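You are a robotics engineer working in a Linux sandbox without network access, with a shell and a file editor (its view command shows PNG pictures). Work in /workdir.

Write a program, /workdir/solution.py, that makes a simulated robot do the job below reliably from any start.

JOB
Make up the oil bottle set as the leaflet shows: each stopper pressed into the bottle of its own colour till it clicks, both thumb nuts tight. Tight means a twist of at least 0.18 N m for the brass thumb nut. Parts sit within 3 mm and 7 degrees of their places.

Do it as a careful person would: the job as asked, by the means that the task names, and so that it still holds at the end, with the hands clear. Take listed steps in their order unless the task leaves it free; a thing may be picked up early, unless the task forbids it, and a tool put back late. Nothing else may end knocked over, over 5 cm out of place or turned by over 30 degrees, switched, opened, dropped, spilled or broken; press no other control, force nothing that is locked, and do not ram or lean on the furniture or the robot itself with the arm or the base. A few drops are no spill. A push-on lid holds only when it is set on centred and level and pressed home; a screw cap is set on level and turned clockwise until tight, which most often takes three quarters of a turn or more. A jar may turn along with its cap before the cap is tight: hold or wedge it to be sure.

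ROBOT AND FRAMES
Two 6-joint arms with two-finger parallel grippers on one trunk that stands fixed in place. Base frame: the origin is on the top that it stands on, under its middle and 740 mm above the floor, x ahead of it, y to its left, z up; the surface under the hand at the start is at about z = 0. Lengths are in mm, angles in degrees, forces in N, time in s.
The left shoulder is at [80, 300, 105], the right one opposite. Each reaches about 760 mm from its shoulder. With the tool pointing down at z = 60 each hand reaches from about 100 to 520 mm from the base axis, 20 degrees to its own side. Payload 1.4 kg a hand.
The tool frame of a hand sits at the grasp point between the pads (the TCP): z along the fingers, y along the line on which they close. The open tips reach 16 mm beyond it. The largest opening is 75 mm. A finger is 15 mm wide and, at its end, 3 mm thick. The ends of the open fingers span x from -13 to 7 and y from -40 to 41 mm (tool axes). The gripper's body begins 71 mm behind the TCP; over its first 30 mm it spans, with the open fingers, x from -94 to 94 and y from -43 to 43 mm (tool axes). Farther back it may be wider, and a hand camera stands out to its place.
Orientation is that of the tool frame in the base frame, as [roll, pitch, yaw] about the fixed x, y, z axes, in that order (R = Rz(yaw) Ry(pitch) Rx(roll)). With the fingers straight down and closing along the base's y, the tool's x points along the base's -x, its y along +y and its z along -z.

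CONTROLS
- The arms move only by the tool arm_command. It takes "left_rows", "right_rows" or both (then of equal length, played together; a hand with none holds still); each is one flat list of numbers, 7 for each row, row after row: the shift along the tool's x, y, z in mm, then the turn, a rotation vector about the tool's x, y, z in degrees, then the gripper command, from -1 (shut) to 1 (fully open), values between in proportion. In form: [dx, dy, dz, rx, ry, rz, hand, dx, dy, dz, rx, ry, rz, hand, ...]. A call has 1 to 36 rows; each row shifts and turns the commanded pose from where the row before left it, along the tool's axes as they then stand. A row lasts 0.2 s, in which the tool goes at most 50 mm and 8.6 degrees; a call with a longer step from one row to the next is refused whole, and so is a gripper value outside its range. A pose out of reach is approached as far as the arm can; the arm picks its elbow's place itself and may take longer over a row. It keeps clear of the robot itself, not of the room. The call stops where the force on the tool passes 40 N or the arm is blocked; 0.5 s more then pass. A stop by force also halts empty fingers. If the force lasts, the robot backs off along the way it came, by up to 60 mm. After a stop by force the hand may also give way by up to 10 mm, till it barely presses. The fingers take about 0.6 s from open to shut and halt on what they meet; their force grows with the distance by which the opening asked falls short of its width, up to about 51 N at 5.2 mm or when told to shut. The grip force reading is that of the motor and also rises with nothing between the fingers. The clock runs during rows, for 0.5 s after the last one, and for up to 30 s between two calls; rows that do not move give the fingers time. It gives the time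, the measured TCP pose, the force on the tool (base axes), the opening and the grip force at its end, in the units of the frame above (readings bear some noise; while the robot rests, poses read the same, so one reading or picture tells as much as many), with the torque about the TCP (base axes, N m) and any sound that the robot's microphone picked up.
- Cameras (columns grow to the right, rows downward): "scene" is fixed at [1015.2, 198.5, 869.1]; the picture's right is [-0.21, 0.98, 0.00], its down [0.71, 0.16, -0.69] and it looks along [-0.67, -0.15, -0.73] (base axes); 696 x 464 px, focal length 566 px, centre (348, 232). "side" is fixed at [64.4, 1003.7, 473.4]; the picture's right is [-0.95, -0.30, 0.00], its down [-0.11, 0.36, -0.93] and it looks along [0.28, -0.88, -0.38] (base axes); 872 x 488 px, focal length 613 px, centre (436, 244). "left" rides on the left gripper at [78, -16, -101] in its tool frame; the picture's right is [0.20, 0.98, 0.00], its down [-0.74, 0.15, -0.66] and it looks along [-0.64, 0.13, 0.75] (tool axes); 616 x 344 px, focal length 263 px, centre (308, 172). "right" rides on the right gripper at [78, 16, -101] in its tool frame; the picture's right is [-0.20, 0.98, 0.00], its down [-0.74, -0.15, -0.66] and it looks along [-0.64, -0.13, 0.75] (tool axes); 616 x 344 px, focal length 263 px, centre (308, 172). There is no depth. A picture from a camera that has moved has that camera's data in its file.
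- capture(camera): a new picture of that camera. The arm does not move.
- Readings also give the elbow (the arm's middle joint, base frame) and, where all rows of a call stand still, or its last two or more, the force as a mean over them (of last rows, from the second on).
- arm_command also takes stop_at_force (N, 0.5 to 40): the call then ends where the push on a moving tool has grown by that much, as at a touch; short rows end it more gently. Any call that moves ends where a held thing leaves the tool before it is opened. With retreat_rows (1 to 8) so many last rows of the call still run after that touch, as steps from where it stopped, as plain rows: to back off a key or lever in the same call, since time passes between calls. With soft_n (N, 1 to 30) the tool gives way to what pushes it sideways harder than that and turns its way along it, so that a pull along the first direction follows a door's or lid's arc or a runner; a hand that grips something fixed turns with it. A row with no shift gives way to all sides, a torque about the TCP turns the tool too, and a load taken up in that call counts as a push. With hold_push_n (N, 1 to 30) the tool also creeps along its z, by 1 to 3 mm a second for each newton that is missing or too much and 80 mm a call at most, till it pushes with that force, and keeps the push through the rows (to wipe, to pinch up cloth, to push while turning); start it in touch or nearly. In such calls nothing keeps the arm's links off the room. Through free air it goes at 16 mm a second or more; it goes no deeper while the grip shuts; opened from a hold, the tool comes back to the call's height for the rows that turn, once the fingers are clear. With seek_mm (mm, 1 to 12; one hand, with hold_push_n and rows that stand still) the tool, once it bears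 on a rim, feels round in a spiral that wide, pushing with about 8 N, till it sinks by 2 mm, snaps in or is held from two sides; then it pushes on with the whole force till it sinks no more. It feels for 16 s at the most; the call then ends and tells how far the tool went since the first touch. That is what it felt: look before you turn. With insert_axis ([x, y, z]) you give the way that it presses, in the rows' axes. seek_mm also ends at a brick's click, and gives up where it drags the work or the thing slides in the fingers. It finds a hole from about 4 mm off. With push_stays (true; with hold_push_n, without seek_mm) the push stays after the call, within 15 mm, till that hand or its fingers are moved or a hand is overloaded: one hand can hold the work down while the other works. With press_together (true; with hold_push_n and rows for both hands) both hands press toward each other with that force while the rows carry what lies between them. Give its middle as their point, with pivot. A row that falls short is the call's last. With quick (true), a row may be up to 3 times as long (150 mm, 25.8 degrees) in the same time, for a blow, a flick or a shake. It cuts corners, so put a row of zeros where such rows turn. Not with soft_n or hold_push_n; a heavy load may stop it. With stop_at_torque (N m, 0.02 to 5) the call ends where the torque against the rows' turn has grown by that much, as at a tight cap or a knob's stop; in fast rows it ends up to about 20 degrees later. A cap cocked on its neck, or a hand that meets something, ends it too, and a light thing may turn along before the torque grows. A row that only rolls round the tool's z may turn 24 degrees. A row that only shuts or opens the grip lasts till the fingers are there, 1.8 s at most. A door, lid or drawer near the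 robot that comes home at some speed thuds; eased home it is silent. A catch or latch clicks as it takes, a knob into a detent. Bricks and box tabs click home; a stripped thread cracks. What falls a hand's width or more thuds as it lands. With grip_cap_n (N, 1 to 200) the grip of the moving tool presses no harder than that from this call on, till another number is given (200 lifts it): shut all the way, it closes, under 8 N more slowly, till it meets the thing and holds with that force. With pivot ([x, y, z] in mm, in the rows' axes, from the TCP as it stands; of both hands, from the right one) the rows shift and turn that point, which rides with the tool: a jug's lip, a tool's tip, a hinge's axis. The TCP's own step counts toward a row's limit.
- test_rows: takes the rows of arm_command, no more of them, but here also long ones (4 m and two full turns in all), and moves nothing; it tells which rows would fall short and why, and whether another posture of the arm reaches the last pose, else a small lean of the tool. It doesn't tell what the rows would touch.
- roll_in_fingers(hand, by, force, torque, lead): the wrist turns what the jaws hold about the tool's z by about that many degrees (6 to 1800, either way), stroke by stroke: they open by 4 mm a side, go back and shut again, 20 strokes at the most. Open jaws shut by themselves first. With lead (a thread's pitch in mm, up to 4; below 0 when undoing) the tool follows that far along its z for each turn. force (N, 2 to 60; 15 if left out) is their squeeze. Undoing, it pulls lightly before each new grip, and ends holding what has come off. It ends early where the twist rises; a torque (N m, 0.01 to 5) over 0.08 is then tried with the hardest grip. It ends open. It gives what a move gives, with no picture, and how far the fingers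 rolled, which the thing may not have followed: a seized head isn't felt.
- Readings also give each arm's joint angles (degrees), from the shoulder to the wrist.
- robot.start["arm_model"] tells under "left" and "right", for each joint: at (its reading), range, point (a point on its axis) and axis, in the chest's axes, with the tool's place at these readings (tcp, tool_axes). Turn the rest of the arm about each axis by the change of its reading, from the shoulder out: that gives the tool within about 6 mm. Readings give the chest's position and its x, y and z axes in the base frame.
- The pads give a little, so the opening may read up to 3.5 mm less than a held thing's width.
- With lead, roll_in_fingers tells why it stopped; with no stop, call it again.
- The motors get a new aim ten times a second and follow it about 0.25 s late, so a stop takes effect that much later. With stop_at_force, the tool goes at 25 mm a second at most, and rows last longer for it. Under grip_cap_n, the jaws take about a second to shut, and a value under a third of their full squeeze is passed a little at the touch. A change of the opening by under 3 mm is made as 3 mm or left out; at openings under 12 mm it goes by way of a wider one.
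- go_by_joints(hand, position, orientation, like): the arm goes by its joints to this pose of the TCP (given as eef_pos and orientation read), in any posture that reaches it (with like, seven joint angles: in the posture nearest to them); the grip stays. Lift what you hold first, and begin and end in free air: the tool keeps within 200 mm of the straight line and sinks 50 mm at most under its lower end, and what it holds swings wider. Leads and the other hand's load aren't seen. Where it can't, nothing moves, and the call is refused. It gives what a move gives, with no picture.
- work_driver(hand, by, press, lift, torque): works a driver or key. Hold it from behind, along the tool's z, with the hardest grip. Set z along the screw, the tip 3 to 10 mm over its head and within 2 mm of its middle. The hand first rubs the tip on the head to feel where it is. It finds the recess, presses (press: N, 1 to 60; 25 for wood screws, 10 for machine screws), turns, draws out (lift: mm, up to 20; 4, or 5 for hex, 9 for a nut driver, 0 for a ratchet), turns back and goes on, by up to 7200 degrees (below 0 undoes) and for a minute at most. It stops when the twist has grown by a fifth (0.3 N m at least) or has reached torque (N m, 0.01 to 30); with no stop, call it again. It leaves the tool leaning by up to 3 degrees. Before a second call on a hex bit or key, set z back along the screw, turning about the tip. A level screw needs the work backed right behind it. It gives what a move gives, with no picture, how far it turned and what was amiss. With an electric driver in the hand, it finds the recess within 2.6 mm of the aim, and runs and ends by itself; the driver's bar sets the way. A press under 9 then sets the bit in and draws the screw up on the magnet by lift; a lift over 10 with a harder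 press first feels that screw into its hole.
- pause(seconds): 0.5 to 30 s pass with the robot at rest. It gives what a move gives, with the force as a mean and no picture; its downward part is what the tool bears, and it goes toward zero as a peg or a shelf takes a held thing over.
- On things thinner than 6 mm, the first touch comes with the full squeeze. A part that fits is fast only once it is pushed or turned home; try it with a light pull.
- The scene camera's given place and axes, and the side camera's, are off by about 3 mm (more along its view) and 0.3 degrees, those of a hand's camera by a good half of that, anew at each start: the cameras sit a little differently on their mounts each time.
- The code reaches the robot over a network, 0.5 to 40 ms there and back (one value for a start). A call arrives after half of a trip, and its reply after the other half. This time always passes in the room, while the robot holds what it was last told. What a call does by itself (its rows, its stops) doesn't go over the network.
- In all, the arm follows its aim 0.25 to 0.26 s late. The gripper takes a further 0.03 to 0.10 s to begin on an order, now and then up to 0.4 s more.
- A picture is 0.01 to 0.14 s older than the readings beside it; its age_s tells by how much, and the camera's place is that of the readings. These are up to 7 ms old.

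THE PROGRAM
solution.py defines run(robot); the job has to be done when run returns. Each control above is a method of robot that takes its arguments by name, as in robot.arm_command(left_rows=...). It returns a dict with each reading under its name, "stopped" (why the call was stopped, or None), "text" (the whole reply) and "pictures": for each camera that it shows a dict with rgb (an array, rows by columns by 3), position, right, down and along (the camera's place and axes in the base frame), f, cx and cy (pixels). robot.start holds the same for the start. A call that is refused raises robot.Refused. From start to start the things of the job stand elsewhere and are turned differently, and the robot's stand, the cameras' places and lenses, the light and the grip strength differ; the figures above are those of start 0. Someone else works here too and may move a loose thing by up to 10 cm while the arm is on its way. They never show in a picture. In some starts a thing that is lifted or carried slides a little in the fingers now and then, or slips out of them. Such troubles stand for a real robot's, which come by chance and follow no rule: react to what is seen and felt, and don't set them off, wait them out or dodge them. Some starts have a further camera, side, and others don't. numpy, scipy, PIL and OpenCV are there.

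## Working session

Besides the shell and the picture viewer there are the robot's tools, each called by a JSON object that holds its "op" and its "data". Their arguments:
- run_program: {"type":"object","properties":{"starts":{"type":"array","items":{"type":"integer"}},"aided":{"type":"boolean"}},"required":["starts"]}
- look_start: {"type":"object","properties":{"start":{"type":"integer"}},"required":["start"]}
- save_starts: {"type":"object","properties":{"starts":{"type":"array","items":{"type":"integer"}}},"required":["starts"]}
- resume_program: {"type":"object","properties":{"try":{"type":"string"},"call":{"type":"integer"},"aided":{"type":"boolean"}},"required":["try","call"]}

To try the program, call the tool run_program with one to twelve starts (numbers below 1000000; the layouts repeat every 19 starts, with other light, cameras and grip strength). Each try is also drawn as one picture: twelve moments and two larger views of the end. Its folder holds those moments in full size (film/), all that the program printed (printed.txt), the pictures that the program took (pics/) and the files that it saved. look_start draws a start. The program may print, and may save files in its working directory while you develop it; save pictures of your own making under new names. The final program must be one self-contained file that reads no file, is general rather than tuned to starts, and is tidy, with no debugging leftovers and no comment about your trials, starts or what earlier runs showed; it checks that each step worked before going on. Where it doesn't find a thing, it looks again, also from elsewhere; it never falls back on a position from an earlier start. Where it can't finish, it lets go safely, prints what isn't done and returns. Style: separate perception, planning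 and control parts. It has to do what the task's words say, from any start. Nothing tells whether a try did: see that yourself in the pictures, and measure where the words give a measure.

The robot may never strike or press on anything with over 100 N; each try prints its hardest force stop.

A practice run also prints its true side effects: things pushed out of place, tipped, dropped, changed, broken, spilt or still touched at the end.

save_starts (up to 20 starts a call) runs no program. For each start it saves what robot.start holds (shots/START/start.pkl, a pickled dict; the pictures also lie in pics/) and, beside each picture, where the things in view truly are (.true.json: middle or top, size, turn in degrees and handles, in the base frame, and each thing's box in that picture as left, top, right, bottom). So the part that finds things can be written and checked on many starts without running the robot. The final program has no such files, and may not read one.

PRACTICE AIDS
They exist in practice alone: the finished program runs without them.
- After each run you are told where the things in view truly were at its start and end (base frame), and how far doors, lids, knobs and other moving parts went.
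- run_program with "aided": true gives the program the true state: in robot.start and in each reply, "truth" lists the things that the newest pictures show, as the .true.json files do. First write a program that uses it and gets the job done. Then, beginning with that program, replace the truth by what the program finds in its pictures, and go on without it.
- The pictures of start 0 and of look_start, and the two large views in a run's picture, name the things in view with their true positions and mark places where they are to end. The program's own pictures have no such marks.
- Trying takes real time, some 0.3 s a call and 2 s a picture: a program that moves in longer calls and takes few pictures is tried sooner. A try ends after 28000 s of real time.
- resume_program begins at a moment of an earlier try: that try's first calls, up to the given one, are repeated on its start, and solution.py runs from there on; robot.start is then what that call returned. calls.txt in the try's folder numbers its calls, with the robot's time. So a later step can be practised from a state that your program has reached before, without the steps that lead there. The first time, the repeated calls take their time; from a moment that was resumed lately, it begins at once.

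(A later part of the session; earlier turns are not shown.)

```bash
cd /workdir; cat src/g_quest.py
```

```text
# ======================================================================
# Planning: grasps and seats
# ======================================================================
POINTING_DOWN = frame(np.diag([-1.0, 1.0, -1.0]))


def holding(point, tilt, depth, spin=0):
    """The tool's pose in a thing's axes, when a point of the thing lies so deep between the pads.
    It is spun about the thing's z and tilted about the line on which the fingers close (above
    zero lifts the camera's side)."""
    return (shift(*point) @ turn(2, spin * RAD) @ POINTING_DOWN @ turn(1, tilt * RAD)
            @ shift(1, 0, -depth))


class Grasps:
    """The ways to hold a kind of thing.

    spare: the gap on each side of it while the fingers are open.
    lift: how far the hand goes straight up from it."""

    def __init__(self, kind, width, spare, lift, depth, points, spins, tilts, cost):
        self.kind, self.spare, self.lift = kind, spare, lift
        self.turns = turn(2, np.arange(kind.turns) * 2 * np.pi / kind.turns)
        self.tools, self.costs, self.widths = np.zeros((0, 4, 4)), np.zeros(0), np.zeros(0)
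        body = hand_balls(1, width + 2 * spare)
        for point, spin, tilt in itertools.product(points, spins, tilts):
            tool = holding(point, tilt, depth, spin)
            if (kind.distance(carry(tool, body[:, :3])) - body[:, 3]).min() > min(spare - 1, 4):
                self.add(tool, cost(point, tilt), width)

    def add(self, tool, cost, width):
        self.tools = np.concatenate([self.tools, tool[None]])
        self.costs, self.widths = np.r_[self.costs, cost], np.r_[self.widths, width]


@functools.cache
def grasps_of(name):
    kind, sort = KINDS[name], name.split()[-1]
    tilts = range(-50, 31, 5)

    def upright(point, tilt):
        return (tilt / 35) ** 2 + (min(tilt + 15, 0) / 16) ** 2

    if sort == "divider":
        points = [(x, 0, 50) for x in (-48, -44, -40, -36, -20, 20, 36, 40, 44, 48)]
        return Grasps(kind, 2 * kind.halves[0, 1], 8, 26, 6, points, [0], tilts[2:],
                      lambda point, tilt: (tilt / 30) ** 2 + (point[0] / 35) ** 2)
    if sort == "bottle":
        return Grasps(kind, 23.6, 8, 34, 2, [(0, 0, 114)], range(0, 90, 15), tilts[::2], upright)
    if sort == "collar":
        return Grasps(kind, 39.8, 6, 24, 8, [(0, 0, 7.5)], [0], tilts, upright)
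    if sort == "nut":
        return Grasps(kind, 25, 7, 24, 8, [(0, 0, 11)], [0], tilts,
                      lambda point, tilt: (tilt / 50) ** 2)
    if sort == "handle":
        points = [(x, 0, 7) for x in (-30, 0, 30)]
        return Grasps(kind, 22, 7, 24, 7, points, [0], range(-50, 41, 5),
                      lambda point, tilt: (tilt / 50) ** 2 + (point[0] / 40) ** 2)
    if sort == "stopper":
        grasps = Grasps(kind, 26.2, 7, 30, 6, [(0, 0, 8)], [0], range(-150, 151, 6),
                        lambda point, tilt: min(((tilt + 20) / 50) ** 2, 3))
        for end in (-1, 1):
            grasps.add(shift(z=1) @ turn(0, end * np.pi / 2) @ shift(1, 0, -7), 5, 34)
        return grasps
    points = [(x, y, 34) for x in (-45, -24, 24, 45) for y in (-62.5, 62.5)]
    return Grasps(kind, 11, 8, 34, 2, points, [0], tilts,
                  lambda point, tilt: (tilt / 40) ** 2 + (point[0] / 30) ** 2)


def stand_costs(space, tools, lift, least=1):
    """How awkward it is to bring the tool straight down to these poses from so high above."""
    costs = np.full(tools.shape[:-2], np.inf)
    open_to = (tools[..., 2, 2] < -0.15) & (np.abs(tools[..., 2, 1]) < 0.6)
    tools, heights = tools[open_to], np.linspace(0, lift, int(lift / 25) + 2)
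    joints = space.arm.joints_to(moved(tools, heights[:, None, None] * UP))
    room = joint_room(joints).min(0)
    clearance = np.where(room > (0.9 + 0.3 * least) * RAD, FAR, -99.0)
    for level in joints:
        left = clearance > least
        clearance[left] = np.minimum(clearance[left], space.clearance(level[left]))
    costs[open_to] = np.where(clearance > least, 12 * np.exp(-clearance.clip(-9) / 5)
                              + 12 * np.exp(-room.clip(0) / (2.5 * RAD)) + 14 * tools[:, 2, 1] ** 2, np.inf)
    return costs


def cramped(arm, tools):
    """Whether an arm lacks the room for the command that presses down hard at these poses."""
    joints = np.nan_to_num(arm.joints_to(tools))
    joints -= giving_way(arm.side, joints, 25 * UP)
    return (joint_room(joints) < 0) | (room_to_itself(arm.side, joints, 26) < 12)


class Seat:
    """Where a thing of some name belongs: a pose in its support's axes, or on the table.

    gates: the heights over that pose at which it has to find its way into something.
    play: how far it may be off sideways there.
    early: how far above that pose the fingers have to let it go.
    beside: other things that help to see where it is."""

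    def __init__(self, name, support, pose, gates=(), play=3.0, early=0, beside=()):
        self.name, self.support, self.pose, self.beside = name, support, pose, beside
        self.gates, self.play, self.early = gates, play, early
        self.lift = max(gates, default=20) + 5
        self.holder, self.fast, self.turned = None, False, 0.0

    def is_pressed(self):
        return bool(self.support) and self.name.endswith("stopper")

    def is_filled(self):
        return bool(self.holder and self.holder.found and self.holder.parent is self.support)

    def is_done(self):
        return self.is_filled() and (self.fast or not (self.is_pressed() or self.name == "nut"))

    def place(self, layout=None):
        """The seated thing's pose in the room."""
        if self.support is None:
            return self.pose
        return (layout[self.support] if layout else self.support.where()) @ self.pose

    def lowest(self, layout=None):
        return moved(self.place(layout), self.early * UP)


CELLS = {"black": (29.5, 30), "green": (-29.5, 30), "blue": (29.5, -30), "white": (-29.5, -30)}


def seats_of(world):
    """The seats in the order of the leaflet; the caddy's label faces along its -y."""
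    caddy, bottles = world["caddy"], [world[colour + " bottle"] for colour in COLOURS]
    return [Seat("pale divider", caddy, shift(z=9), [36], 0.4, 14),
            Seat("dark divider", caddy, shift(z=9) @ turn(2, np.pi / 2), [56, 36, 28], 0.6),
            *[Seat(colour + " bottle", caddy, shift(*CELLS[colour], 9), [54, 34], 1.5)
              for colour in COLOURS],
            *[Seat("collar", bottle, shift(z=91.5), [36.5], 1.2, 6) for bottle in bottles],
            *[Seat(colour + " stopper", bottle, shift(z=128), [16], 1.2)
              for colour, bottle in zip(COLOURS, bottles)],
            Seat("handle", caddy, shift(z=184.2), [25], 0.8),
            *[Seat("nut", caddy, shift(x, 0, 203), [6.2], 0.4, 0, [world["handle"]]) for x in STUDS]]


# ======================================================================
# Planning: which arm takes what where
# ======================================================================
Move = collections.namedtuple("Move", "cost arm thing hold width spare seat")
NO_MOVE = Move(np.inf, *[None] * 6)
NARROW = 3.5
DETOUR = 9.0
OUT_OF_THE_WAY = shift(z=-999)


def cheapest(moves):
    return min(moves, key=lambda move: move.cost, default=NO_MOVE)


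def wariness(thing, arm, tools):
    """A cost for tool poses like those in which an arm has failed at a thing."""
    return sum(2 + 7 * np.exp(((tools[..., :3, :3] * tool[:3, :3]).sum((-1, -2)) - 3) / 0.15)
               for fumbler, tool in thing.fumbles if fumbler is arm)


def is_loose(thing):
    """Whether a thing is one of the parts that may stand anywhere on the table."""
    return thing.name.split()[-1] in ("bottle", "collar", "nut", "stopper")


class Planner:
    """Plans on a layout: the things' poses, as they are or as they might be."""

    def __init__(self, world, layout=None, reserved=()):
        self.world, self.arms, self.reserved = world, list(world.arms.values()), list(reserved)
        self.layout = layout or {thing: thing.where() for thing in world.things if thing.met}

    def after(self, thing, pose):
        return Planner(self.world, {**self.layout, thing: pose}, self.reserved)

    def obstacles(self, but=None):
        return [(thing.kind, pose) for thing, pose in self.layout.items()
                if thing is not but and but not in thing.carriers()]

    def space(self, arm, opening, but=None, laden=False, postures=()):
        """An arm's room among all things but one, which is in its hand if it is laden."""
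        load = (but.kind, but.pose) if laden and but else None
        return Space(self.world, arm, self.obstacles(but), opening, load, postures)

    def stands(self, arm, thing, pose, lift, spare, usable=True, least=1):
        """For each way to hold a thing at a pose: the least cost, and the tool in its axes."""
        grasps = grasps_of(thing.name)
        holds = grasps.turns[None] @ grasps.tools[:, None]
        costs = np.full(holds.shape[:2], np.inf)
        for width in set(grasps.widths[usable & (grasps.widths > 0)]):
            chosen = usable & (grasps.widths == width)
            space = self.space(arm, width + 2 * spare, thing).around(thing.kind, pose)
            costs[chosen] = stand_costs(space, pose @ holds[chosen], lift, least)
        return costs.min(1), holds[np.arange(len(holds)), costs.argmin(1)]

    def picks(self, arm, thing):
        """The costs, holds and spare openings for picking a thing up, narrow in a tight place."""
        grasps, pose = grasps_of(thing.name), self.layout[thing]
        costs, holds = self.stands(arm, thing, pose, grasps.lift, grasps.spare)
        tight, others = self.stands(arm, thing, pose, grasps.lift, NARROW, costs > 8, -1.5)
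        narrow = tight + 4 < costs
        holds = np.where(narrow[:, None, None], others, holds)
        costs = np.minimum(tight + 4, costs) + grasps.costs + wariness(thing, arm, pose @ holds)
        return costs, holds, np.where(narrow, NARROW, grasps.spare)

    def settings(self, arm, thing, seat, usable=True):
        """The cost of seating a thing, for each way to hold it."""
        pose = seat.lowest(self.layout)
        costs, holds = self.stands(arm, thing, pose, seat.lift - seat.early, NARROW, usable)
        return costs + 6 * cramped(arm, pose @ holds) if seat.is_pressed() else costs

    def direct(self, thing, seat, picks=None):
        """The best move by which one arm takes a thing to a seat."""
        moves = []
        for arm in self.arms:
            costs, holds, spares = picks[arm] if picks else self.picks(arm, thing)
            costs = costs + self.settings(arm, thing, seat, np.isfinite(costs))
            best = costs.argmin()
            moves.append(Move(costs[best], arm, thing, holds[best],
                              grasps_of(thing.name).widths[best], spares[best], seat))
        return cheapest(moves)

    def spots(self, thing, centre, count):
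        """Free seats on the table for a thing, well apart, those near a place first."""
        places = np.mgrid[130:481:20, -440:441:20, 12:13].reshape(3, -1).T
        room = np.min([kind.distance(carry(inverse(pose), places))
                       for kind, pose in self.obstacles(thing) + self.reserved], 0)
        room -= np.linalg.norm(thing.kind.bounds[:, :2], axis=1).max()
        feet = cdist(places[:, :2], [(60, 300), (60, -300), (-60, 0)]).min(1)
        costs = np.linalg.norm(places[:, :2] - centre, axis=1) / 60 + 14 * np.exp(-room / 22)
        costs[(room < 12) | (feet < 190)] = np.inf
        rest = thing.kind.rests[0]
        poses = turn(2, np.arange(0, 360 / (thing.kind.turns if rest[2, 2] > 0.99 else 1), 30) * RAD) @ rest
        seats = []
        while len(seats) < count * len(poses) and np.isfinite(costs.min()):
            place = places[costs.argmin()]
            costs += 4 * ramp(np.linalg.norm(places - place, axis=1), 110, 0) + 9 * (places == place).all(1)
            seats += [Seat(thing.name, None, shift(*place[:2]) @ pose) for pose in poses]
        return seats

    def onward(self, thing, seat):
        """A function that tells the cost of taking a thing from a spot to its seat."""
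        grasps = grasps_of(thing.name)
        ends = {arm: self.settings(arm, thing, seat) + grasps.costs for arm in self.arms}

        def cost(spot):
            return min((end + self.stands(arm, thing, spot.pose, grasps.lift, grasps.spare,
                                          np.isfinite(end))[0]).min() for arm, end in ends.items())
        return cost

    def relay(self, thing, seat, centre=(300, 0)):
        """The best move that sets a thing on the table where it is easier to take to its seat."""
        picks, best = {arm: self.picks(arm, thing) for arm in self.arms}, NO_MOVE
        least = min(costs.min() for costs, _, _ in picks.values())
        if not np.isfinite(least):
            return best
        onward = self.onward(thing, seat) if seat else lambda spot: 0
        spots = self.spots(thing, centre, 10)
        for k, spot in enumerate(spots):
            if k > 0.3 * len(spots) and best.cost < least + DETOUR + 13:
                break
            move = self.direct(thing, spot, picks)
            cost = move.cost + DETOUR + 3 * k / len(spots)
            if cost < best.cost:
                best = cheapest([best, move._replace(cost=cost + onward(spot))])
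        return best

    def next_move(self, things, seat):
        best = cheapest([self.direct(thing, seat) for thing in things])
        if best.cost > DETOUR + 5:
            best = cheapest([best] + [self.relay(thing, seat) for thing in things])
        return best

    def setting(self, arm, thing, seat, least=-3):
        """The cost of seating a thing as it is held, and the best turn about its own z."""
        turns = grasps_of(thing.name).turns
        space = self.space(arm, arm.opening + 2 * NARROW, thing).around(thing.kind, seat.lowest())
        costs = stand_costs(space, seat.lowest() @ turns @ inverse(thing.pose), seat.lift - seat.early, least)
        return costs.min(), turns[costs.argmin()]

    def regrip(self, thing):
        """The best move that takes hold of a thing where it is."""
        moves = []
        for arm in self.arms:
            costs, holds, spares = self.picks(arm, thing)
            costs += 6 * cramped(arm, self.layout[thing] @ holds)
            best = costs.argmin()
            moves.append(Move(costs[best], arm, thing, holds[best],
                              grasps_of(thing.name).widths[best], spares[best], None))
        return cheapest(moves)

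    def swing(self, nut):
        """The move that takes hold of a nut on its stud for the longest clockwise stroke,
        and the angle of that stroke."""
        angles, best = np.arange(72) * 5 * RAD, (NO_MOVE, 0)
        for arm, tilt in itertools.product(self.arms, (-25, -30, -35, -40, -45)):
            holds = turn(2, -angles) @ holding((0, 0, 11.5), tilt, 9)
            space, tools = self.space(arm, 37, nut), self.layout[nut] @ holds
            costs = stand_costs(space, moved(tools, -2 * UP), 6, 2)
            for start in np.flatnonzero(np.isfinite(stand_costs(space, tools, 24))):
                count = np.argmin(np.roll(np.isfinite(costs), -start))
                cost = np.roll(costs, -start)[:count].sum() / max(count, 1) / 3 + 200 / (count + 0.1)
                cost += wariness(nut, arm, tools[start])
                if count > 3 and cost < best[0].cost:
                    best = Move(cost, arm, nut, holds[start], 25, 6, None), angles[count - 1]
        return best

    def resting_place(self, arm, thing, seat=None):
        """A spot on the table for a held thing, from where it can go on to its seat; or None."""
        onward = self.onward(thing, seat) if seat else lambda spot: 0
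        spots = self.spots(thing, (300, 60 * arm.side), 10)
        costs = np.array([self.setting(arm, thing, spot, 1)[0] for spot in spots])
        costs = [cost + min(onward(spot), 50) if np.isfinite(cost) else cost
                 for cost, spot in zip(costs, spots)]
        return spots[np.argmin(costs)] if np.isfinite(min(costs, default=np.inf)) else None

    def outlook(self, seats, cleared=(), limit=np.inf):
        """How awkward it will be to fill these seats, once some things have been cleared away."""
        planner, total = self, 0.0
        spare = [thing for thing in self.layout if self.world["caddy"] not in thing.carriers()]
        for thing in cleared:
            planner = planner.after(thing, OUT_OF_THE_WAY)
        for seat in seats:
            thing = next((thing for thing in spare if thing.name == seat.name), None)
            if thing and total < limit:
                spare.remove(thing)
                grasps = grasps_of(seat.name)
                picks = [grasps.costs if thing in cleared else planner.picks(arm, thing)[0]
                         for arm in self.arms]
                relayed = grasps.costs + np.min(picks) + DETOUR * (1 if is_loose(thing) else 4)
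                if "stopper" in seat.name:
                    relayed[np.abs(grasps.tools[:, 2, 2]) > np.cos(40 * RAD)] = np.inf
                total += min(90, *[(planner.settings(arm, thing, seat) + np.minimum(costs, relayed)).min()
                                   for arm, costs in zip(self.arms, picks)])
                planner = planner.after(thing, seat.place(planner.layout))
        return total

    def in_the_way(self, pose, margin):
        """The things that would be closer than a margin to the caddy at this pose."""
        ground = carry(pose, np.mgrid[-94:95:23.5, -68:69:17, 6:7].reshape(3, -1).T)
        return [thing for thing, place in self.layout.items() if thing.name != "caddy"
                and thing.kind.distance(carry(inverse(place), ground)).min() < margin]

    def caddy_stands(self, count):
        """Poses for the caddy that promise to suit both arms, and what has to make way there."""
        x, y, yaw = np.mgrid[210:421:20, -200:181:20, 0:180:10].reshape(3, -1)
        costs = 0
        for arm in self.arms:
            askew = np.abs(wrapped(yaw - np.arctan2(y - 300 * arm.side, x - 60) / RAD, 180))
            far = np.hypot(x - 60, y - 300 * arm.side)
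            costs += np.minimum((np.maximum(far - 340, 0) / 35) ** 2 + (np.minimum(far - 270, 0) / 25) ** 2
                                + ((askew - 45) / 14) ** 2, 16)
        backs = inverse(frame(None, np.c_[x, y, 0 * x]) @ turn(2, yaw * RAD))
        for thing, pose in self.layout.items():
            if thing.name not in ("caddy", "leaflet") and not thing.carriers():
                points = carry(backs, carry(pose, thing.kind.balls[:, :3]))[..., :2]
                gap = np.linalg.norm(np.maximum(np.abs(points) - (94, 68), 0), axis=-1)
                gap = (gap - thing.kind.balls[:, 3]).min(1)
                costs += ramp(gap, 45, 15) * 4 if is_loose(thing) else ramp(gap, 60, 15) * 4 + 99 * (gap < 15)
        for _ in range(count):
            best = costs.argmin()
            costs += 5 * ramp(np.hypot(np.hypot(x - x[best], y - y[best]),
                                       3 * wrapped(yaw - yaw[best], 180)), 90, 0)
            pose = inverse(backs[best])
            yield pose, self.in_the_way(pose, 16)

    def better_stand(self, seats):
        """A seat on the table to which the caddy should be moved first; None if it stands well."""
        caddy = self.world["caddy"]
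        best, least = None, self.outlook(seats) - DETOUR
        picks = {arm: self.picks(arm, caddy) for arm in self.arms}
        for pose, blockers in self.caddy_stands(14):
            cleared = Planner(self.world, {**self.layout, **dict.fromkeys(blockers, OUT_OF_THE_WAY)})
            total = cleared.direct(caddy, Seat("caddy", None, pose), picks).cost + DETOUR * len(blockers)
            if total < least and all(is_loose(thing) for thing in blockers):
                if np.cos(yaw_of(pose) - yaw_of(self.layout[caddy])) < 0:
                    pose = pose @ turn(2, np.pi)
                total += self.after(caddy, pose).outlook(seats, blockers, least - total)
                if total < least:
                    best, least = Seat("caddy", None, pose), total
        return best

    def best_view(self, space, points, joints, costs, balls=np.zeros((0, 4))):
        """Of joint angles with their costs, those from which the hand's camera sees the most of
        some points, past the things and some balls; None if none has room."""
        best = np.argsort(costs)[:600]
        best = best[space.clearance(joints[best]) > 32][:40]
        camera = self.world.cameras[space.arm.name]
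        lens = camera.lens(space.opening)
        others = [(kind, inverse(back)) for kind, back, _ in space.obstacles
                  if np.median(kind.distance(carry(back, points))) > 2]
        held = [(space.load[0], inverse(camera.pose) @ space.load[1])] if space.load else []
        for k in best:
            back = inverse(space.arm.tool_at(joints[k]) @ camera.pose)
            shown, lens.balls = carry(back, points), np.c_[carry(back, balls[:, :3]), 0.85 * balls[:, 3]]
            things = held + [(kind, back @ pose) for kind, pose in others]
            costs[k] += 6 * (1 - np.mean(lens.shows(shown) & unhidden(shown, things)))
        return joints[best[costs[best].argmin()]] if len(best) else None

    def viewpoint(self, space, points, near, distance, lowest=0):
        """Joint angles not far from `near` at which the hand's camera sees these points well."""
        random = np.random.default_rng(self.world.pictures_taken)
        joints = near + random.normal(size=(6000, 6)) / JOINT_WEIGHTS * random.uniform(0, 0.5, (6000, 1))
        joints = joints[joint_room(joints) > 2 * RAD]
        tools = space.arm.tool_at(joints)
        seen = carry(inverse(tools @ self.world.cameras[space.arm.name].pose), points.mean(0))
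        costs = (2 * joint_distance(joints, near) + 9 * (tools[:, 2, 3] < lowest)
                 + 2 * np.abs(np.log(np.linalg.norm(seen, axis=1) / distance))
                 + 3 * np.linalg.norm((unit(seen) - unit((0, -0.1, 1))) * (0.6, 1, 1), axis=1))
        if space.most_lean:
            costs += 9 * (space.lean(joints) > space.most_lean - 3 * RAD)
        return self.best_view(space, points, joints, costs)

    def vantage(self, arm, points, postures):
        """Joint angles at which an idle hand's camera sees, from another side, the points at which
        the other hand works in these postures."""
        random, count = np.random.default_rng(self.world.pictures_taken), 60000
        camera, other, target = self.world.cameras[arm.name], self.world.partner(arm), points.mean(0)
        distance = random.uniform(170, 400, count)
        seen = unit(random.uniform((-0.85, -0.45, 1), (0.85, 0.25, 1), (count, 3))) * distance[:, None]
        axes = Rotation.random(count, random).as_matrix()
        eyes = frame(axes, target - np.einsum("nij,nj->ni", axes, seen))
        tools = eyes @ inverse(camera.pose)
        keep = (tools[:, 2, 3] > 130) & (np.linalg.norm(tools[:, :3, 3] - target, axis=1) > 130)
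        keep[keep] = joint_room(joints_for(arm.side, tools[keep])) > 0
        joints, sights = arm.joints_to(tools[keep]), unit(eyes[keep, :3, 3] - target)
        rival = other.tool_at(postures[0]) @ self.world.cameras[other.name].pose
        costs = (5 * np.log(distance[keep]) + 3 * (sights @ unit(rival[:3, 3] - target)) ** 2
                 + 0.3 * np.nan_to_num(joint_distance(joints, parking(arm.side)))
                 + 9 * (joint_room(joints) < 3 * RAD))
        return self.best_view(self.space(arm, 75, postures=postures), points, joints, costs,
                              self.world.robot_balls(other, postures[0]))
```

```bash
cd /workdir; cat src/j_job.py
```

```text
# ======================================================================
# Control: moving about, taking and setting down
# ======================================================================
class Worker:
    """One arm with its hand and camera, and the simple things that it can do."""

    def __init__(self, robot, world, arm, crew):
        self.world, self.arm, self.crew = world, arm, crew
        self.hand, self.low = Hand(robot, world, arm), False
        self.origin, self.width, self.clumsy = None, None, False

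    def partner(self):
        return self.crew[self.world.partner(self.arm)]

    def load(self):
        return next((thing for thing in self.world.known() if thing.parent is self.arm), None)

    def go(self, goal, width=None):
        """Goes to joint angles by a free way, after the other arm has parked."""
        self.partner().park()
        self.move(goal, width)

    def park(self):
        if joint_distance(self.arm.joints, parking(self.arm.side)) > 3 * RAD:
            self.move(parking(self.arm.side))

    def way_to(self, goal, width=None):
        space = Planner(self.world).space(self.arm, max(self.arm.opening, width or 0), self.load(), True,
                                          [self.world.partner(self.arm).joints])
        return find_way(space, self.hand.joints(), goal) if joint_room(goal) > -0.5 * RAD else None

    def move(self, goal, width=None):
        way = self.way_to(goal, width)
        if way is None:
            raise Setback("no free way for the %s arm" % self.arm.name)
        self.hand.travel(way, width, 0.7 if self.load() else 1.0)

    def over(self, tool, least, most):
        """The joint angles that hold the tool as high over a pose as is handy."""
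        joints = self.arm.joints_to(moved(tool, np.linspace(most, least, 8)[:, None] * UP))
        return joints[np.argmax(np.minimum(joint_room(joints), 1.5 * RAD))]

    def line(self, tool, start, end, step):
        """The joint angles, a row apart, on an upright line through a tool pose."""
        heights = np.linspace(start, end, int(abs(end - start) / step) + 2)[1:]
        joints = self.arm.joints_to(moved(tool, heights[:, None] * UP))
        joints = joints[joint_room(joints) > -1.5 * RAD]
        if not len(joints):
            raise Setback("that is out of the %s arm's reach" % self.arm.name)
        return within_range(joints, 0.3 * RAD)

    def hover(self, tool, height):
        self.hand.settle(self.line(tool, height + 1, height, 9)[-1])

    def rise(self, least, most, width=None):
        """Lifts the tool straight up."""
        tool, self.low = self.arm.where(), False
        top = self.arm.tool_at(self.over(tool, least, most))[2, 3] - tool[2, 3]
        self.hand.glide(self.line(tool, 0, np.nan_to_num(top, nan=least), 6), width, 0.8)

    def sight(self, *things, nudges=(0, 3, 10), everywhere=False):
        """Looks at things through the cameras that are near them, and through the others if one
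        isn't seen.  Gives for each a fit, False if it is missing, or None without a good view."""
        world, own = self.world, self.arm.name
        names = [name for name in world.cameras if name != own and world.faces(name, things[-1])]
        near = [own] + [name for name in names if everywhere or world.faces(name, things[-1], 420)]
        far, extras = [name for name in names if name not in near], max(0, 3 - len(things))
        fits = world.look(near, *things, extras=extras, nudges=nudges)
        if far and not all(fits):
            others = world.look(far, *things, extras=extras, nudges=nudges)
            fits = [fit if fit or other is None else other for fit, other in zip(fits, others)]
        return fits

    def watch(self, points, postures):
        """Takes the idle hand's camera to where it sees the other hand's work from the side."""
        goal = Planner(self.world).vantage(self.arm, points, postures)
        way = None if goal is None else self.way_to(goal, 75)
        if way is not None:
            self.hand.travel(way, 75)

    def view(self, points, near, distance, lowest=0):
        """Takes the hand's camera to where it sees these points; tells whether it could."""
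        held, planner = self.load(), Planner(self.world)
        space = planner.space(self.arm, self.arm.opening if held else 75, held, True)
        goal = planner.viewpoint(space, points, near, distance, lowest)
        if goal is not None:
            self.go(goal, None if held else 75)
        return goal is not None

    def examine(self, thing, near):
        """Has a close look at a thing from a little way off these joint angles."""
        if not self.view(thing.points(), near, 170 + thing.kind.size / 2):
            return
        world, family = self.world, [*thing.carriers(), thing]
        if len(family) == 1 and thing.kind.size < 150:
            if world.recheck(self.arm.name, thing) is not False:
                return
        elif self.sight(*family, nudges=(0, 3, 12, 45))[-1]:
            return
        elif len(family) > 1:
            world.judge(thing, world.look([self.arm.name], *family)[-1])
        raise Setback("the %s isn't where it was" % thing.name)

    def reach(self, move):
        """Brings the open fingers round a thing; gives the tool's pose in the thing's axes."""
        try:
            return self.approach(move)
        except Setback:
            move.thing.fumbles.append((self.arm, move.thing.where() @ move.hold))
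            raise

    def approach(self, move):
        arm, thing, hand = self.arm, move.thing, self.hand
        lift, first = grasps_of(thing.name).lift, thing.where()

        def tool():
            spin = yaw_of(inverse(thing.where()) @ first) if thing.kind.turns == 4 else 0
            return thing.where() @ turn(2, spin) @ move.hold

        hand.grip(move.width + 2 * move.spare)
        self.go(self.over(tool(), lift, lift + 20))
        for attempt in range(4):
            if not self.sight(*thing.carriers()[-1:], thing)[-1]:
                raise Setback("the %s isn't where it was" % thing.name)
            if attempt and np.linalg.norm((tool() - arm.where())[:2, 3]) < 1.5:
                break
            self.hover(tool(), lift - 4)
        self.low, self.width = True, move.width
        hand.glide(self.line(tool(), lift - 4, 0, 4), shake=1.0)
        self.world.look([arm.name], thing, extras=1)
        if np.linalg.norm((tool() - arm.where())[:3, 3]) > 1.5:
            hand.settle(self.line(tool(), 1, 0, 9)[-1], strength=0.7)
        if np.linalg.norm((tool() - arm.where())[:3, 3] / (4, 4, 7.5)) > 1:
            raise Setback("the %s hand doesn't get to the %s" % (arm.name, thing.name))
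        return inverse(thing.where()) @ tool()

    def take(self, move):
        """Picks a thing up."""
        thing, lift = move.thing, grasps_of(move.thing.name).lift
        hold = self.reach(move)
        self.origin, self.clumsy = (thing.parent, thing.pose, thing.freedom), False
        self.world.note_grasp(self.arm, thing, hold)
        self.hand.grip(0)
        say("gripped", thing.name, "opening", self.arm.opening)
        self.hand.weight = thing.kind.weight
        self.rise(lift, lift + 15)
        self.check_hold(thing)

    def holds(self):
        return -4.5 < self.arm.opening - self.width < 5

    def check_hold(self, thing, *others, everywhere=False):
        """Measures a held thing in the fingers, and other things beside it."""
        if not self.holds():
            raise Setback("the %s isn't in the fingers" % thing.name)
        seen = self.sight(*others, thing, nudges=(0, 2, 7), everywhere=everywhere)
        if others and not any(seen[:-1]):
            raise Setback("the %s isn't where it was" % others[-1].name)

    def open_up(self):
        self.hand.weight = 0.0
        self.hand.glide(self.hand.joints()[None], shake=0.7)
        self.hand.grip(self.width + 2 * NARROW + 1)

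    def let_go(self, thing, seat, spin):
        """Opens the fingers and notes the thing as lying in a seat."""
        self.open_up()
        self.world.note_release(thing, seat, spin)
        seat.holder, seat.turned = thing, 0.0

    def withdraw(self):
        """Makes ready for a new attempt: notes what has left the fingers and lifts the hand."""
        thing = self.load()
        if thing and not self.holds():
            self.hand.weight = 0.0
            thing.fumbles.append((self.arm, self.arm.where()))
            parent, pose, freedom = self.origin
            if parent and np.linalg.norm((parent.where() @ pose - thing.where())[:2, 3]) < 15:
                thing.put(parent, pose, 9 * freedom, freedom)
            else:
                self.world.lose(thing)
        if self.low:
            if not self.load():
                self.open_up()
            self.rise(30, 65)

    def press(self):
        """Presses down what the fingers hold, harder stroke by stroke; tells whether it clicked."""
        stroke = np.array([0.25, 0.5, 0.75, 0.92, 1, 1, 1, 0.7, 0.35, 0])
        joints = np.tile(self.hand.joints(), (len(stroke), 1))
        for force in (11, 15, 19, 23, 27, 31):
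            self.hand.sounds = []
            self.hand.glide(joints, shake=0.5, push=force * stroke)
            say("  pressed", force, self.hand.sounds, self.arm.reading[:3, 3], self.arm.force)
            if {"snap", "click"} & set(self.hand.sounds):
                return True
        return False


class Screwing:
    """Turns a nut clockwise on its stud, the hand swinging round it stroke by stroke."""

    TIGHT = 0.18

    def __init__(self, worker, seat, move, span):
        self.worker, self.arm, self.hand = worker, worker.arm, worker.hand
        self.seat, self.move, self.span, self.nut = seat, move, span, move.thing

    def joints(self, start, end):
        angles = np.linspace(start, end, int(abs(end - start) / (7.5 * RAD)) + 2)[1:]
        return within_range(self.arm.joints_to(self.nut.where() @ turn(2, -angles) @ self.move.hold))

    def grip(self, force):
        self.hand.grip(0, force)
        if not self.worker.holds():
            raise Setback("the nut isn't in the fingers")

    def run_down(self):
        """One stroke with a light grip, which slips once the nut is down."""
        self.grip(12)
        self.hand.glide(self.joints(0, self.span), shake=0.4, push=1.5)
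        return self.span

    def tighten(self):
        """One stroke with a hard grip, in steps that shorten as the twist grows.  Gives the angle
        turned, or None once the nut has borne well over the twist that makes it tight."""
        self.grip(200)
        angle, twists = 0.0, [0.0] * 5
        while angle < self.span - 3 * RAD:
            angle += np.clip((2.6 * self.TIGHT - twists[-1]) / STIFFNESS[-1], 0.8 * RAD, 3 * RAD)
            self.hand.glide(self.joints(angle, angle), shake=0.4, push=1.5)
            twists.append(self.arm.torque[2])
            say("   twist %.0f T %.2f" % (angle / RAD, twists[-1]), self.arm.force, self.arm.opening)
            if min(twists[-2:]) > 1.8 * self.TIGHT or np.mean(twists[-5:]) > 1.55 * self.TIGHT:
                return None
        return angle

    def swing_back(self, angle):
        world, nut, move = self.worker.world, self.nut, self.move
        self.hand.glide(self.joints(angle, angle), shake=0.4)
        self.hand.grip(move.width + 2 * move.spare)
        self.seat.turned += angle / (2 * np.pi)
        world.note_turn(nut, self.seat, angle)
        self.hand.glide(self.joints(angle, 0), shake=0.8)
        if not self.worker.sight(world["caddy"], world["handle"], nut, nudges=(0, 3))[-1]:
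            raise Setback("the nut isn't where it was")
        say("  stroke %.1f" % self.seat.turned, nut.pose[:3, 3], world["handle"].pose[:3, 3])
        if np.linalg.norm((nut.where() @ move.hold - self.arm.where())[:3, 3]) > 1.5:
            self.hand.settle(self.joints(0, 0)[0], strength=0.7)

    def carry_out(self):
        """Tells whether the nut came tight."""
        self.worker.reach(self.move)
        while self.seat.turned < THREAD_LENGTH / THREAD_PITCH:
            self.swing_back(self.run_down())
        for _ in range(int(4 * np.pi / self.span) + 1):
            angle = self.tighten()
            if angle is None:
                return True
            self.swing_back(angle)
        return False


class Insertion:
    """Brings a held thing down into its seat, by eye and by feel."""

    PECKS = 14

    def __init__(self, worker, thing, seat, spin):
        self.worker, self.world, self.arm, self.hand = worker, worker.world, worker.arm, worker.hand
        self.thing, self.seat, self.spin, self.aside = thing, seat, spin, np.eye(4)
        self.supports = [*seat.support.carriers(), seat.support, *seat.beside] if seat.support else []
        self.planned = self.tool()

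    def goal(self):
        return self.seat.place() @ self.aside @ self.spin

    def tool(self):
        return self.goal() @ inverse(self.thing.pose)

    def above(self):
        return self.worker.over(self.tool(), self.seat.lift, self.seat.lift + 18)

    def offsets(self):
        """How far points all over the thing lie from where they are to go."""
        points = self.thing.points()
        return points - carry(self.goal() @ inverse(self.thing.where()), points)

    def height(self):
        return self.offsets()[:, 2].mean()

    def miss(self):
        return np.linalg.norm(self.offsets()[:, :2], axis=1).max()

    def look(self, everywhere=False):
        self.worker.check_hold(self.thing, *self.supports, everywhere=everywhere)
        say("   miss", step_between(self.goal(), self.thing.where()) * DEG, "F", self.arm.force)
        if self.seat.support and np.linalg.norm(step_between(self.planned, self.tool())[:3]) > 9 * RAD:
            raise Setback("the %s has turned in the fingers" % self.thing.name)

    def call_witness(self):
        """Has the other hand's camera watch, as one camera tells little about depth."""
        gate = self.seat.gates[0]
        postures = self.arm.joints_to(moved(self.tool(), np.outer((gate + 4, 0, gate + 50), UP)))
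        if np.isfinite(postures[0]).all():
            points = self.thing.points() - self.offsets()
            self.worker.partner().watch(np.vstack([points + (gate + 4) * UP, points[::2] + (gate - 10) * UP]),
                                        postures[np.isfinite(postures).all(1)])

    def lower(self, end, step):
        self.hand.glide(self.worker.line(self.tool(), self.height(), end, step))

    def align(self, height):
        for _ in range(3):
            self.worker.hover(self.tool(), height)
            self.look()
            if self.miss() < self.seat.play + 0.5:
                break

    def pattern(self, number):
        """How far aside to aim in this try: not at all at first, then along a widening spiral."""
        radius = (self.seat.play + 0.4) * np.sqrt(max(number - 1, 0))
        twist = np.sin(4.1 * number) * radius / self.thing.kind.size * (self.thing.kind.turns < 24)
        return shift(radius * np.cos(2.4 * number), radius * np.sin(2.4 * number)) @ turn(2, twist)

    def pass_gate(self, gate):
        """Gets the thing past one rim.  Where it bears on it, it is lifted and aimed anew."""
        over = gate + 4
        for number in range(self.PECKS):
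            if not over - 1.5 < self.height() < over + 5:
                self.lower(over, 5)
            self.aside = self.pattern(number)
            if number or gate == self.seat.gates[0]:
                self.align(over)
            self.lower(max(gate - 9, -2), 1.3)
            self.world.note_touch(self.arm)
            if self.height() < gate - 4:
                self.look()
            say("  gate", gate, number, "height %.1f" % self.height())
            if self.height() < gate - 4:
                self.aside = np.eye(4)
                return self.world.note_inside(self.thing, self.seat)
            over = np.clip(self.height(), gate, gate + 6) + 4
            self.world.note_bump(self.thing, self.seat)
        self.worker.clumsy = True
        raise Setback("the %s doesn't go in" % self.thing.name)

    def carry_out(self):
        self.worker.go(self.above())
        if self.seat.gates:
            self.call_witness()
        self.look(everywhere=bool(self.supports))
        self.worker.low = True
        for gate in self.seat.gates:
            self.pass_gate(gate)
        rests = self.seat.support and not self.seat.early
        self.lower(self.seat.early - (4.5 if rests else 2), 3.5)
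        self.world.note_touch(self.arm)
        self.look()
        height = self.height() - self.seat.early
        say("  down %.1f" % height)
        if height > 7 or rests and (height < -3 or self.miss() > 5):
            self.worker.clumsy = True
            raise Setback("the %s doesn't come to rest in its place" % self.thing.name)
```

```bash
cd /workdir; cat src/k_flow.py; cat dev/pj.py dev/sim.py dev/lib.py dev/ed.py
```

```text
# ======================================================================
# Control: the job as a whole
# ======================================================================
class Job:
    """Fills the seats in the leaflet's order and mends what goes wrong on the way."""

    def __init__(self, robot):
        self.world = World(robot)
        self.crew = {}
        self.crew.update({arm: Worker(robot, self.world, arm, self.crew)
                          for arm in self.world.arms.values()})
        self.seats, self.label_votes = seats_of(self.world), 0.0

    def unfold(self):
        """Lifts both hands clear of the table, whatever stands on it."""
        for arm, worker in self.crew.items():
            joints = worker.hand.joints() - (0, 25 * RAD, 0, 0, 0, 0)
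            worker.hand.travel([joints, parking(arm.side)])

    def inspect(self, name):
        picture = self.world.inspect(name)
        if self.world["caddy"].found and abs(self.label_votes) < 1.9:
            self.label_votes += self.world.label_votes(picture)

    def look_round(self):
        """Inspects the table through the fixed cameras and those of the empty hands."""
        for name in self.world.cameras:
            if name not in SIDES:
                self.inspect(name)
        for arm, worker in self.crew.items():
            if not self.carrier():
                worker.go(lookout(arm.side), 75)
                self.inspect(arm.name)

    def look_at(self, points, distance):
        """Inspects some points from well above, through the nearer hand's camera."""
        place = points.mean(0)
        workers = self.carrier()[:1] if self.carrier() else self.crew.values()
        for worker in sorted(workers, key=lambda worker: -worker.arm.side * place[1]):
            if worker.view(points, facing(worker.arm.side, place), distance, 200):
                return self.inspect(worker.arm.name)

    def search(self, wanted, views):
        """Looks where the table is least known, until none of the wanted things is missing."""
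        for _ in range(views):
            if not wanted():
                break
            say("search", [thing.name for thing in self.world.things if not thing.found])
            points = self.world.unseen_place()
            self.look_at(points, 330)
            self.world.coverage += 0.1 * (cdist(GROUND, points).min(1) < 50)

    def survey(self):
        """Finds all things, and tells the caddy's front from its back."""
        world, caddy = self.world, self.world["caddy"]
        self.look_round()
        self.search(lambda: any(not thing.found for thing in world.things), 6)
        for side in (-1, 1) * 2:
            if caddy.found and abs(self.label_votes) < 1.9:
                self.look_at(carry(caddy.where(), corners((-40, 75 * side, 20), (40, 90 * side, 30))), 280)
        if abs(self.label_votes) < 0.5:
            raise Setback("the caddy's label hasn't been seen")
        if self.label_votes < 0:
            world.belief.recast(caddy, turn(2, np.pi))
        self.label_votes = np.inf

    def spares(self, name):
        """The known things of a name that haven't been seated."""
        seated = [seat.holder for seat in self.seats if seat.is_filled()]
        return [thing for thing in self.world.known() if thing.name == name and thing not in seated]

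    def fetch(self, plan):
        """Plans a move, has a close look at its thing, plans anew and picks the thing up."""
        move = plan()
        for _ in range(3):
            if not np.isfinite(move.cost):
                break
            worker, thing = self.crew[move.arm], move.thing
            lift, seen = grasps_of(thing.name).lift, thing.where()
            worker.examine(thing, worker.over(seen @ move.hold, lift, lift + 20))
            if move.seat.support or np.abs(step_between(seen, thing.where()) / ([0.1] * 3 + [8] * 3)).max() > 1:
                move = plan()
            if move.arm is worker.arm and move.thing is thing:
                say("==", thing.name, worker.arm.name, "%.1f" % move.cost, "to", move.seat.support and move.seat.support.name, move.seat.pose[:3, 3], "hold", step_between(np.eye(4), move.hold @ inverse(POINTING_DOWN)) * DEG)
                worker.take(move)
                return worker, thing, move.seat
        raise Setback("no way found to take the next part to its place")

    def deliver(self, worker, thing, seat):
        """Sets a held thing into a seat; on the table instead if it can't be reached as it is held."""
        cost, spin = Planner(self.world).setting(worker.arm, thing, seat)
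        if seat.support and np.isfinite(cost):
            worker.examine(seat.support, Insertion(worker, thing, seat, spin).above())
            cost, spin = Planner(self.world).setting(worker.arm, thing, seat)
        if not np.isfinite(cost):
            return self.put_aside(worker, thing, seat if seat.support else None)
        Insertion(worker, thing, seat, spin).carry_out()
        seat.fast, lift = False, grasps_of(thing.name).lift
        try:
            seat.fast = seat.is_pressed() and worker.press()
        finally:
            worker.let_go(thing, seat, spin)
        worker.rise(lift, lift + 20)
        if seat.support is None:
            self.world.recheck(worker.arm.name, thing, 0)
        elif worker.sight(*thing.carriers(), thing, nudges=(0, 3))[-1] is False:
            say("released unseen", thing.name)
            self.confirm(worker, thing)

    def confirm(self, worker, thing):
        """Looks from other sides for a thing that didn't show in its seat."""
        for _ in range(3):
            with contextlib.suppress(Setback):
                return worker.examine(thing, worker.hand.joints())
            if not thing.found:
                raise Setback("the %s isn't in its place" % thing.name)

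    def put_aside(self, worker, thing, seat=None):
        spot = Planner(self.world).resting_place(worker.arm, thing, seat)
        if spot is None:
            raise Setback("no place found to put down the %s" % thing.name)
        self.deliver(worker, thing, spot)

    def carrier(self):
        return next(((worker, worker.load()) for worker in self.crew.values() if worker.load()), None)

    def place_caddy(self):
        """Moves the caddy to where both arms can work on it, if need be."""
        caddy, left = self.world["caddy"], [seat for seat in self.seats if not seat.is_filled()]
        if self.carrier() and self.carrier()[1] is not caddy:
            self.put_aside(*self.carrier())
        stand = Planner(self.world).better_stand(left)
        if stand is None:
            return
        say("stand", stand.pose[:3, 3], yaw_of(stand.pose) / RAD)
        for thing in Planner(self.world).in_the_way(stand.pose, 16):
            reserved = [(caddy.kind, stand.pose)]
            self.deliver(*self.fetch(lambda: Planner(self.world, None, reserved).relay(
                thing, None, (300, 170 * np.sign(thing.middle()[1] - stand.pose[1, 3])))))
        if self.carrier():
            self.deliver(*self.carrier(), stand)
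        else:
            self.deliver(*self.fetch(lambda: Planner(self.world).direct(caddy, stand)))

    def fill(self, seat):
        """Brings a thing into a seat, by way of the table if need be."""
        for _ in range(4):
            self.search(lambda: not self.world["caddy"].found
                        or not (seat.is_filled() or self.spares(seat.name)), 10)
            if seat.is_filled():
                return
            if not self.world["caddy"].found or not self.spares(seat.name):
                raise Setback("the caddy or the %s can't be found" % seat.name)
            if not self.carrier():
                self.deliver(*self.fetch(
                    lambda: Planner(self.world).next_move(self.spares(seat.name), seat)))
                continue
            worker, thing = self.carrier()
            if thing.name != seat.name:
                self.put_aside(worker, thing)
            elif worker.clumsy and is_loose(thing):
                self.put_aside(worker, thing, seat)
            else:
                self.deliver(worker, thing, seat)
        if not seat.is_filled():
            raise Setback("the %s isn't in its place yet" % seat.name)

    def fasten(self, seat):
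        """Screws a seated nut tight, or presses a seated stopper home."""
        thing, planner = seat.holder, Planner(self.world)
        move, span = planner.swing(thing) if seat.name == "nut" else (planner.regrip(thing), 0)
        if not np.isfinite(move.cost):
            raise Setback("no way found to get at the %s" % thing.name)
        say("== fasten", thing.name, move.arm.name, "%.1f" % move.cost, span / RAD)
        worker = self.crew[move.arm]
        worker.examine(thing, worker.over(thing.where() @ move.hold, 24, 44))
        if span:
            seat.fast = Screwing(worker, seat, move, span).carry_out()
        else:
            worker.reach(move)
            worker.hand.grip(0)
            seat.fast = worker.holds() and worker.press()
        worker.withdraw()
        if not seat.fast:
            thing.fumbles.append((move.arm, thing.where() @ move.hold))
            raise Setback("the %s isn't fast" % thing.name)

    def complete(self, seat):
        self.fill(seat)
        if not seat.is_done():
            self.fasten(seat)

    def review(self):
        """Parks the hands and looks over the finished set once more."""
        world, caddy = self.world, self.world["caddy"]
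        self.look_at(caddy.points(), 300)
        self.clear_away()
        self.look_round()
        if not caddy.found:
            raise Setback("the caddy isn't where it was")

    def clear_away(self):
        """Lifts the hands off their work and parks those that are empty."""
        for worker in self.crew.values():
            worker.withdraw()
        for name in self.world.cameras:
            if name not in SIDES and self.world["caddy"].found:
                self.world.look([name], self.world["caddy"], nudges=(0, 3, 12, 45))
        for worker in self.crew.values():
            if not worker.load():
                worker.park()

    def attempt(self, step, *arguments):
        """Does a step, again after a setback; tells whether it worked."""
        for tries in range(7):
            try:
                if tries:
                    self.clear_away()
                    self.look_round()
                step(*arguments)
                return True
            except (Setback, self.world.robot.Refused) as setback:
                print("Setback:", setback)
                say("SETBACK", setback)
        return False

    def open_seats(self):
        return [seat for seat in self.seats if not seat.is_done()]

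    def perform(self):
        self.unfold()
        if not self.attempt(self.survey):
            return
        self.attempt(self.place_caddy)
        for _ in range(2 * len(self.seats)):
            if not self.open_seats() or not self.attempt(self.complete, self.open_seats()[0]):
                break
        self.attempt(self.review)

    def leave(self):
        """Puts down what a hand still holds, and parks the hands."""
        if self.carrier():
            self.put_aside(*self.carrier())
        self.clear_away()


def run(robot):
    job = Job(robot)
    job.perform()
    job.attempt(job.leave)
    for seat in job.open_seats():
        print("Not done: the %s %s." % (seat.name, "isn't fast" if seat.is_filled() else "isn't in place"))
    if not job.open_seats():
        print("The set is made up.")
from dbg import *
exec(open('/workdir/dev/cfg.py').read())
exec(open('/workdir/dev/exp.py').read())
_complete=Job.complete
def complete(job,seat):
    i=job.seats.index(seat)
    if S.get('last')!=i: save_state(job,str(i));S['last']=i
    _complete(job,seat)
Job.complete=complete
_survey=Job.survey
def survey(job):
    S['w']=job.world;S['job']=job;_survey(job);save_state(job,'s');S['logging']=True
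    if not MOVE: job.place_caddy=lambda:None
Job.survey=survey
if STEPS is not None: Job.open_seats=lambda job:[job.seats[i] for i in STEPS if not job.seats[i].is_done()]
def run(robot):
    robot=wrap(robot);lib.run(robot)
    for c in robot.start['pictures']: robot.capture(camera=c)
    say('END')

depth=[0];EV=open('events2.pk','wb') if os.path.exists('/workdir/solution.py') and '/runs/' in os.getcwd() else None
ix=lambda t:None if t is None else S['w'].things.index(t)
def st(s): return S['job'].seats.index(s) if s in S['job'].seats else ('spot',s.name,s.pose)
def hook(name,make):
    f=getattr(World,name)
    def g(s,*a,**kw):
        if not depth[0] and S.get('logging') and EV: pickle.dump(make(s,*a,**kw),EV);EV.flush()
        depth[0]+=1
        try: return f(s,*a,**kw)
        finally: depth[0]-=1
    setattr(World,name,g)
hook('read',lambda s,r:('read',S['r'].n))
hook('look',lambda s,n,*f,**kw:('look',S['r'].n+1,n,[ix(t) for t in f],kw))
hook('inspect',lambda s,n:('inspect',S['r'].n+1,n))
hook('recheck',lambda s,n,t,*a:('recheck2',S['r'].n+1,n,ix(t),a))
hook('judge',lambda s,t,f:('judge',ix(t)))
hook('lose',lambda s,t:('lose',ix(t)))
hook('note_grasp',lambda s,a,t,h:('grasp',a.name,ix(t),h))
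hook('note_release',lambda s,t,seat,spin:('release',ix(t),st(seat),spin))
hook('note_inside',lambda s,t,seat:('inside',ix(t),st(seat)))
hook('note_bump',lambda s,t,seat:('bump',ix(t),st(seat)))
hook('note_touch',lambda s,a:('touch',a.name))
hook('note_turn',lambda s,t,seat,a:('turn',ix(t),st(seat),a))
"""planning-only walk through the layouts"""
from dv import *
LAY=pickle.load(open('/workdir/dev/lay.pkl','rb'));lib.say=lambda *a:None
class Rb:
    def __init__(s,st): s.start=st
def make(i):
    w=World(Rb(pickle.load(open(f'/workdir/shots/{i}/start.pkl','rb'))))
    for a in w.arms.values(): a.joints=parking(a.side);a.reading=tool_pose(a.side,a.joints);a.memo=None
    for n,T in LAY[i]:
        t=[t for t in w.named(n) if not t.found]
        if t: t[0].put(None,T,spread(1,1),spread(1,1))
    for n,c in (('pale divider','rack'),('dark divider','rack'),('handle','rest')):
        if w[n].found and w[c].found: w.belief.hand_over(w[n],w[c])
    return w
def apply(w,m):
    m.thing.put(m.seat.support,m.seat.pose,spread(1,1),spread(1,1));m.seat.holder=m.thing
def walk(w,seats,out):
    for seat in seats:
        txt=''
        for k in range(3):
            th=[t for t in w.known() if t.name==seat.name and all(s.holder is not t for s in seats)]
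            if not th: txt='-';break
            m=Planner(w).next_move(th,seat)
            if not np.isfinite(m.cost):
                P=Planner(w);txt+='[%.0f/%.0f]'%(min(P.picks(a,t)[0].min() for a in P.arms for t in th),min(P.settings(a,th[0],seat).min() for a in P.arms));apply(w,m._replace(thing=th[0],seat=seat));break
            apply(w,m);txt+=m.arm.name[0].upper()+('%.0f'%m.cost if m.seat is seat else '>')
            if m.seat is seat: break
        out.append(txt)
if __name__=='__main__':
  for i in eval(sys.argv[1]):
    t0=time.time();w=make(i);seats=seats_of(w);out=[];c=w['caddy'];st=Planner(w).better_stand(seats);t1=time.time()-t0
    if st:
        out.append('(%.0f,%.0f|%.0f)'%(*st.pose[:2,3],yaw_of(st.pose)/RAD))
        for t in Planner(w).in_the_way(st.pose,16):
            m=Planner(w,None,[(c.kind,st.pose)]).relay(t,None,(300,170*np.sign(t.middle()[1]-st.pose[1,3])));out.append('~%s%.0f'%(t.name.split()[-1][:3],m.cost))
            if np.isfinite(m.cost): apply(w,m)
        m=Planner(w).direct(c,st);out.append('C%s%.0f'%(m.arm.name[0],m.cost));apply(w,m)
    walk(w,seats,out);print('%2d %.0f+%.0fs'%(i,t1,time.time()-t0-t1),*out,flush=True)
import glob,os
os.environ['OPENBLAS_NUM_THREADS']='1'
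for _f in sorted(glob.glob('/workdir/src/[a-z]_*.py')): exec(compile(open(_f).read(),_f,'exec'))
def sub(f,a,b,n=1):
    f='/workdir/src/'+f if '/' not in f else f
    s=open(f).read();assert s.count(a)>=1,(f,a);open(f,'w').write(s.replace(a,b) if n==0 else s.replace(a,b,n))
def between(f,a,b,new):
    """replace from a (inclusive) up to b (exclusive; None = end)"""
    f='/workdir/src/'+f if '/' not in f else f
    s=open(f).read();i=s.index(a);j=len(s) if b is None else s.index(b,i+len(a));open(f,'w').write(s[:i]+new+s[j:])
```

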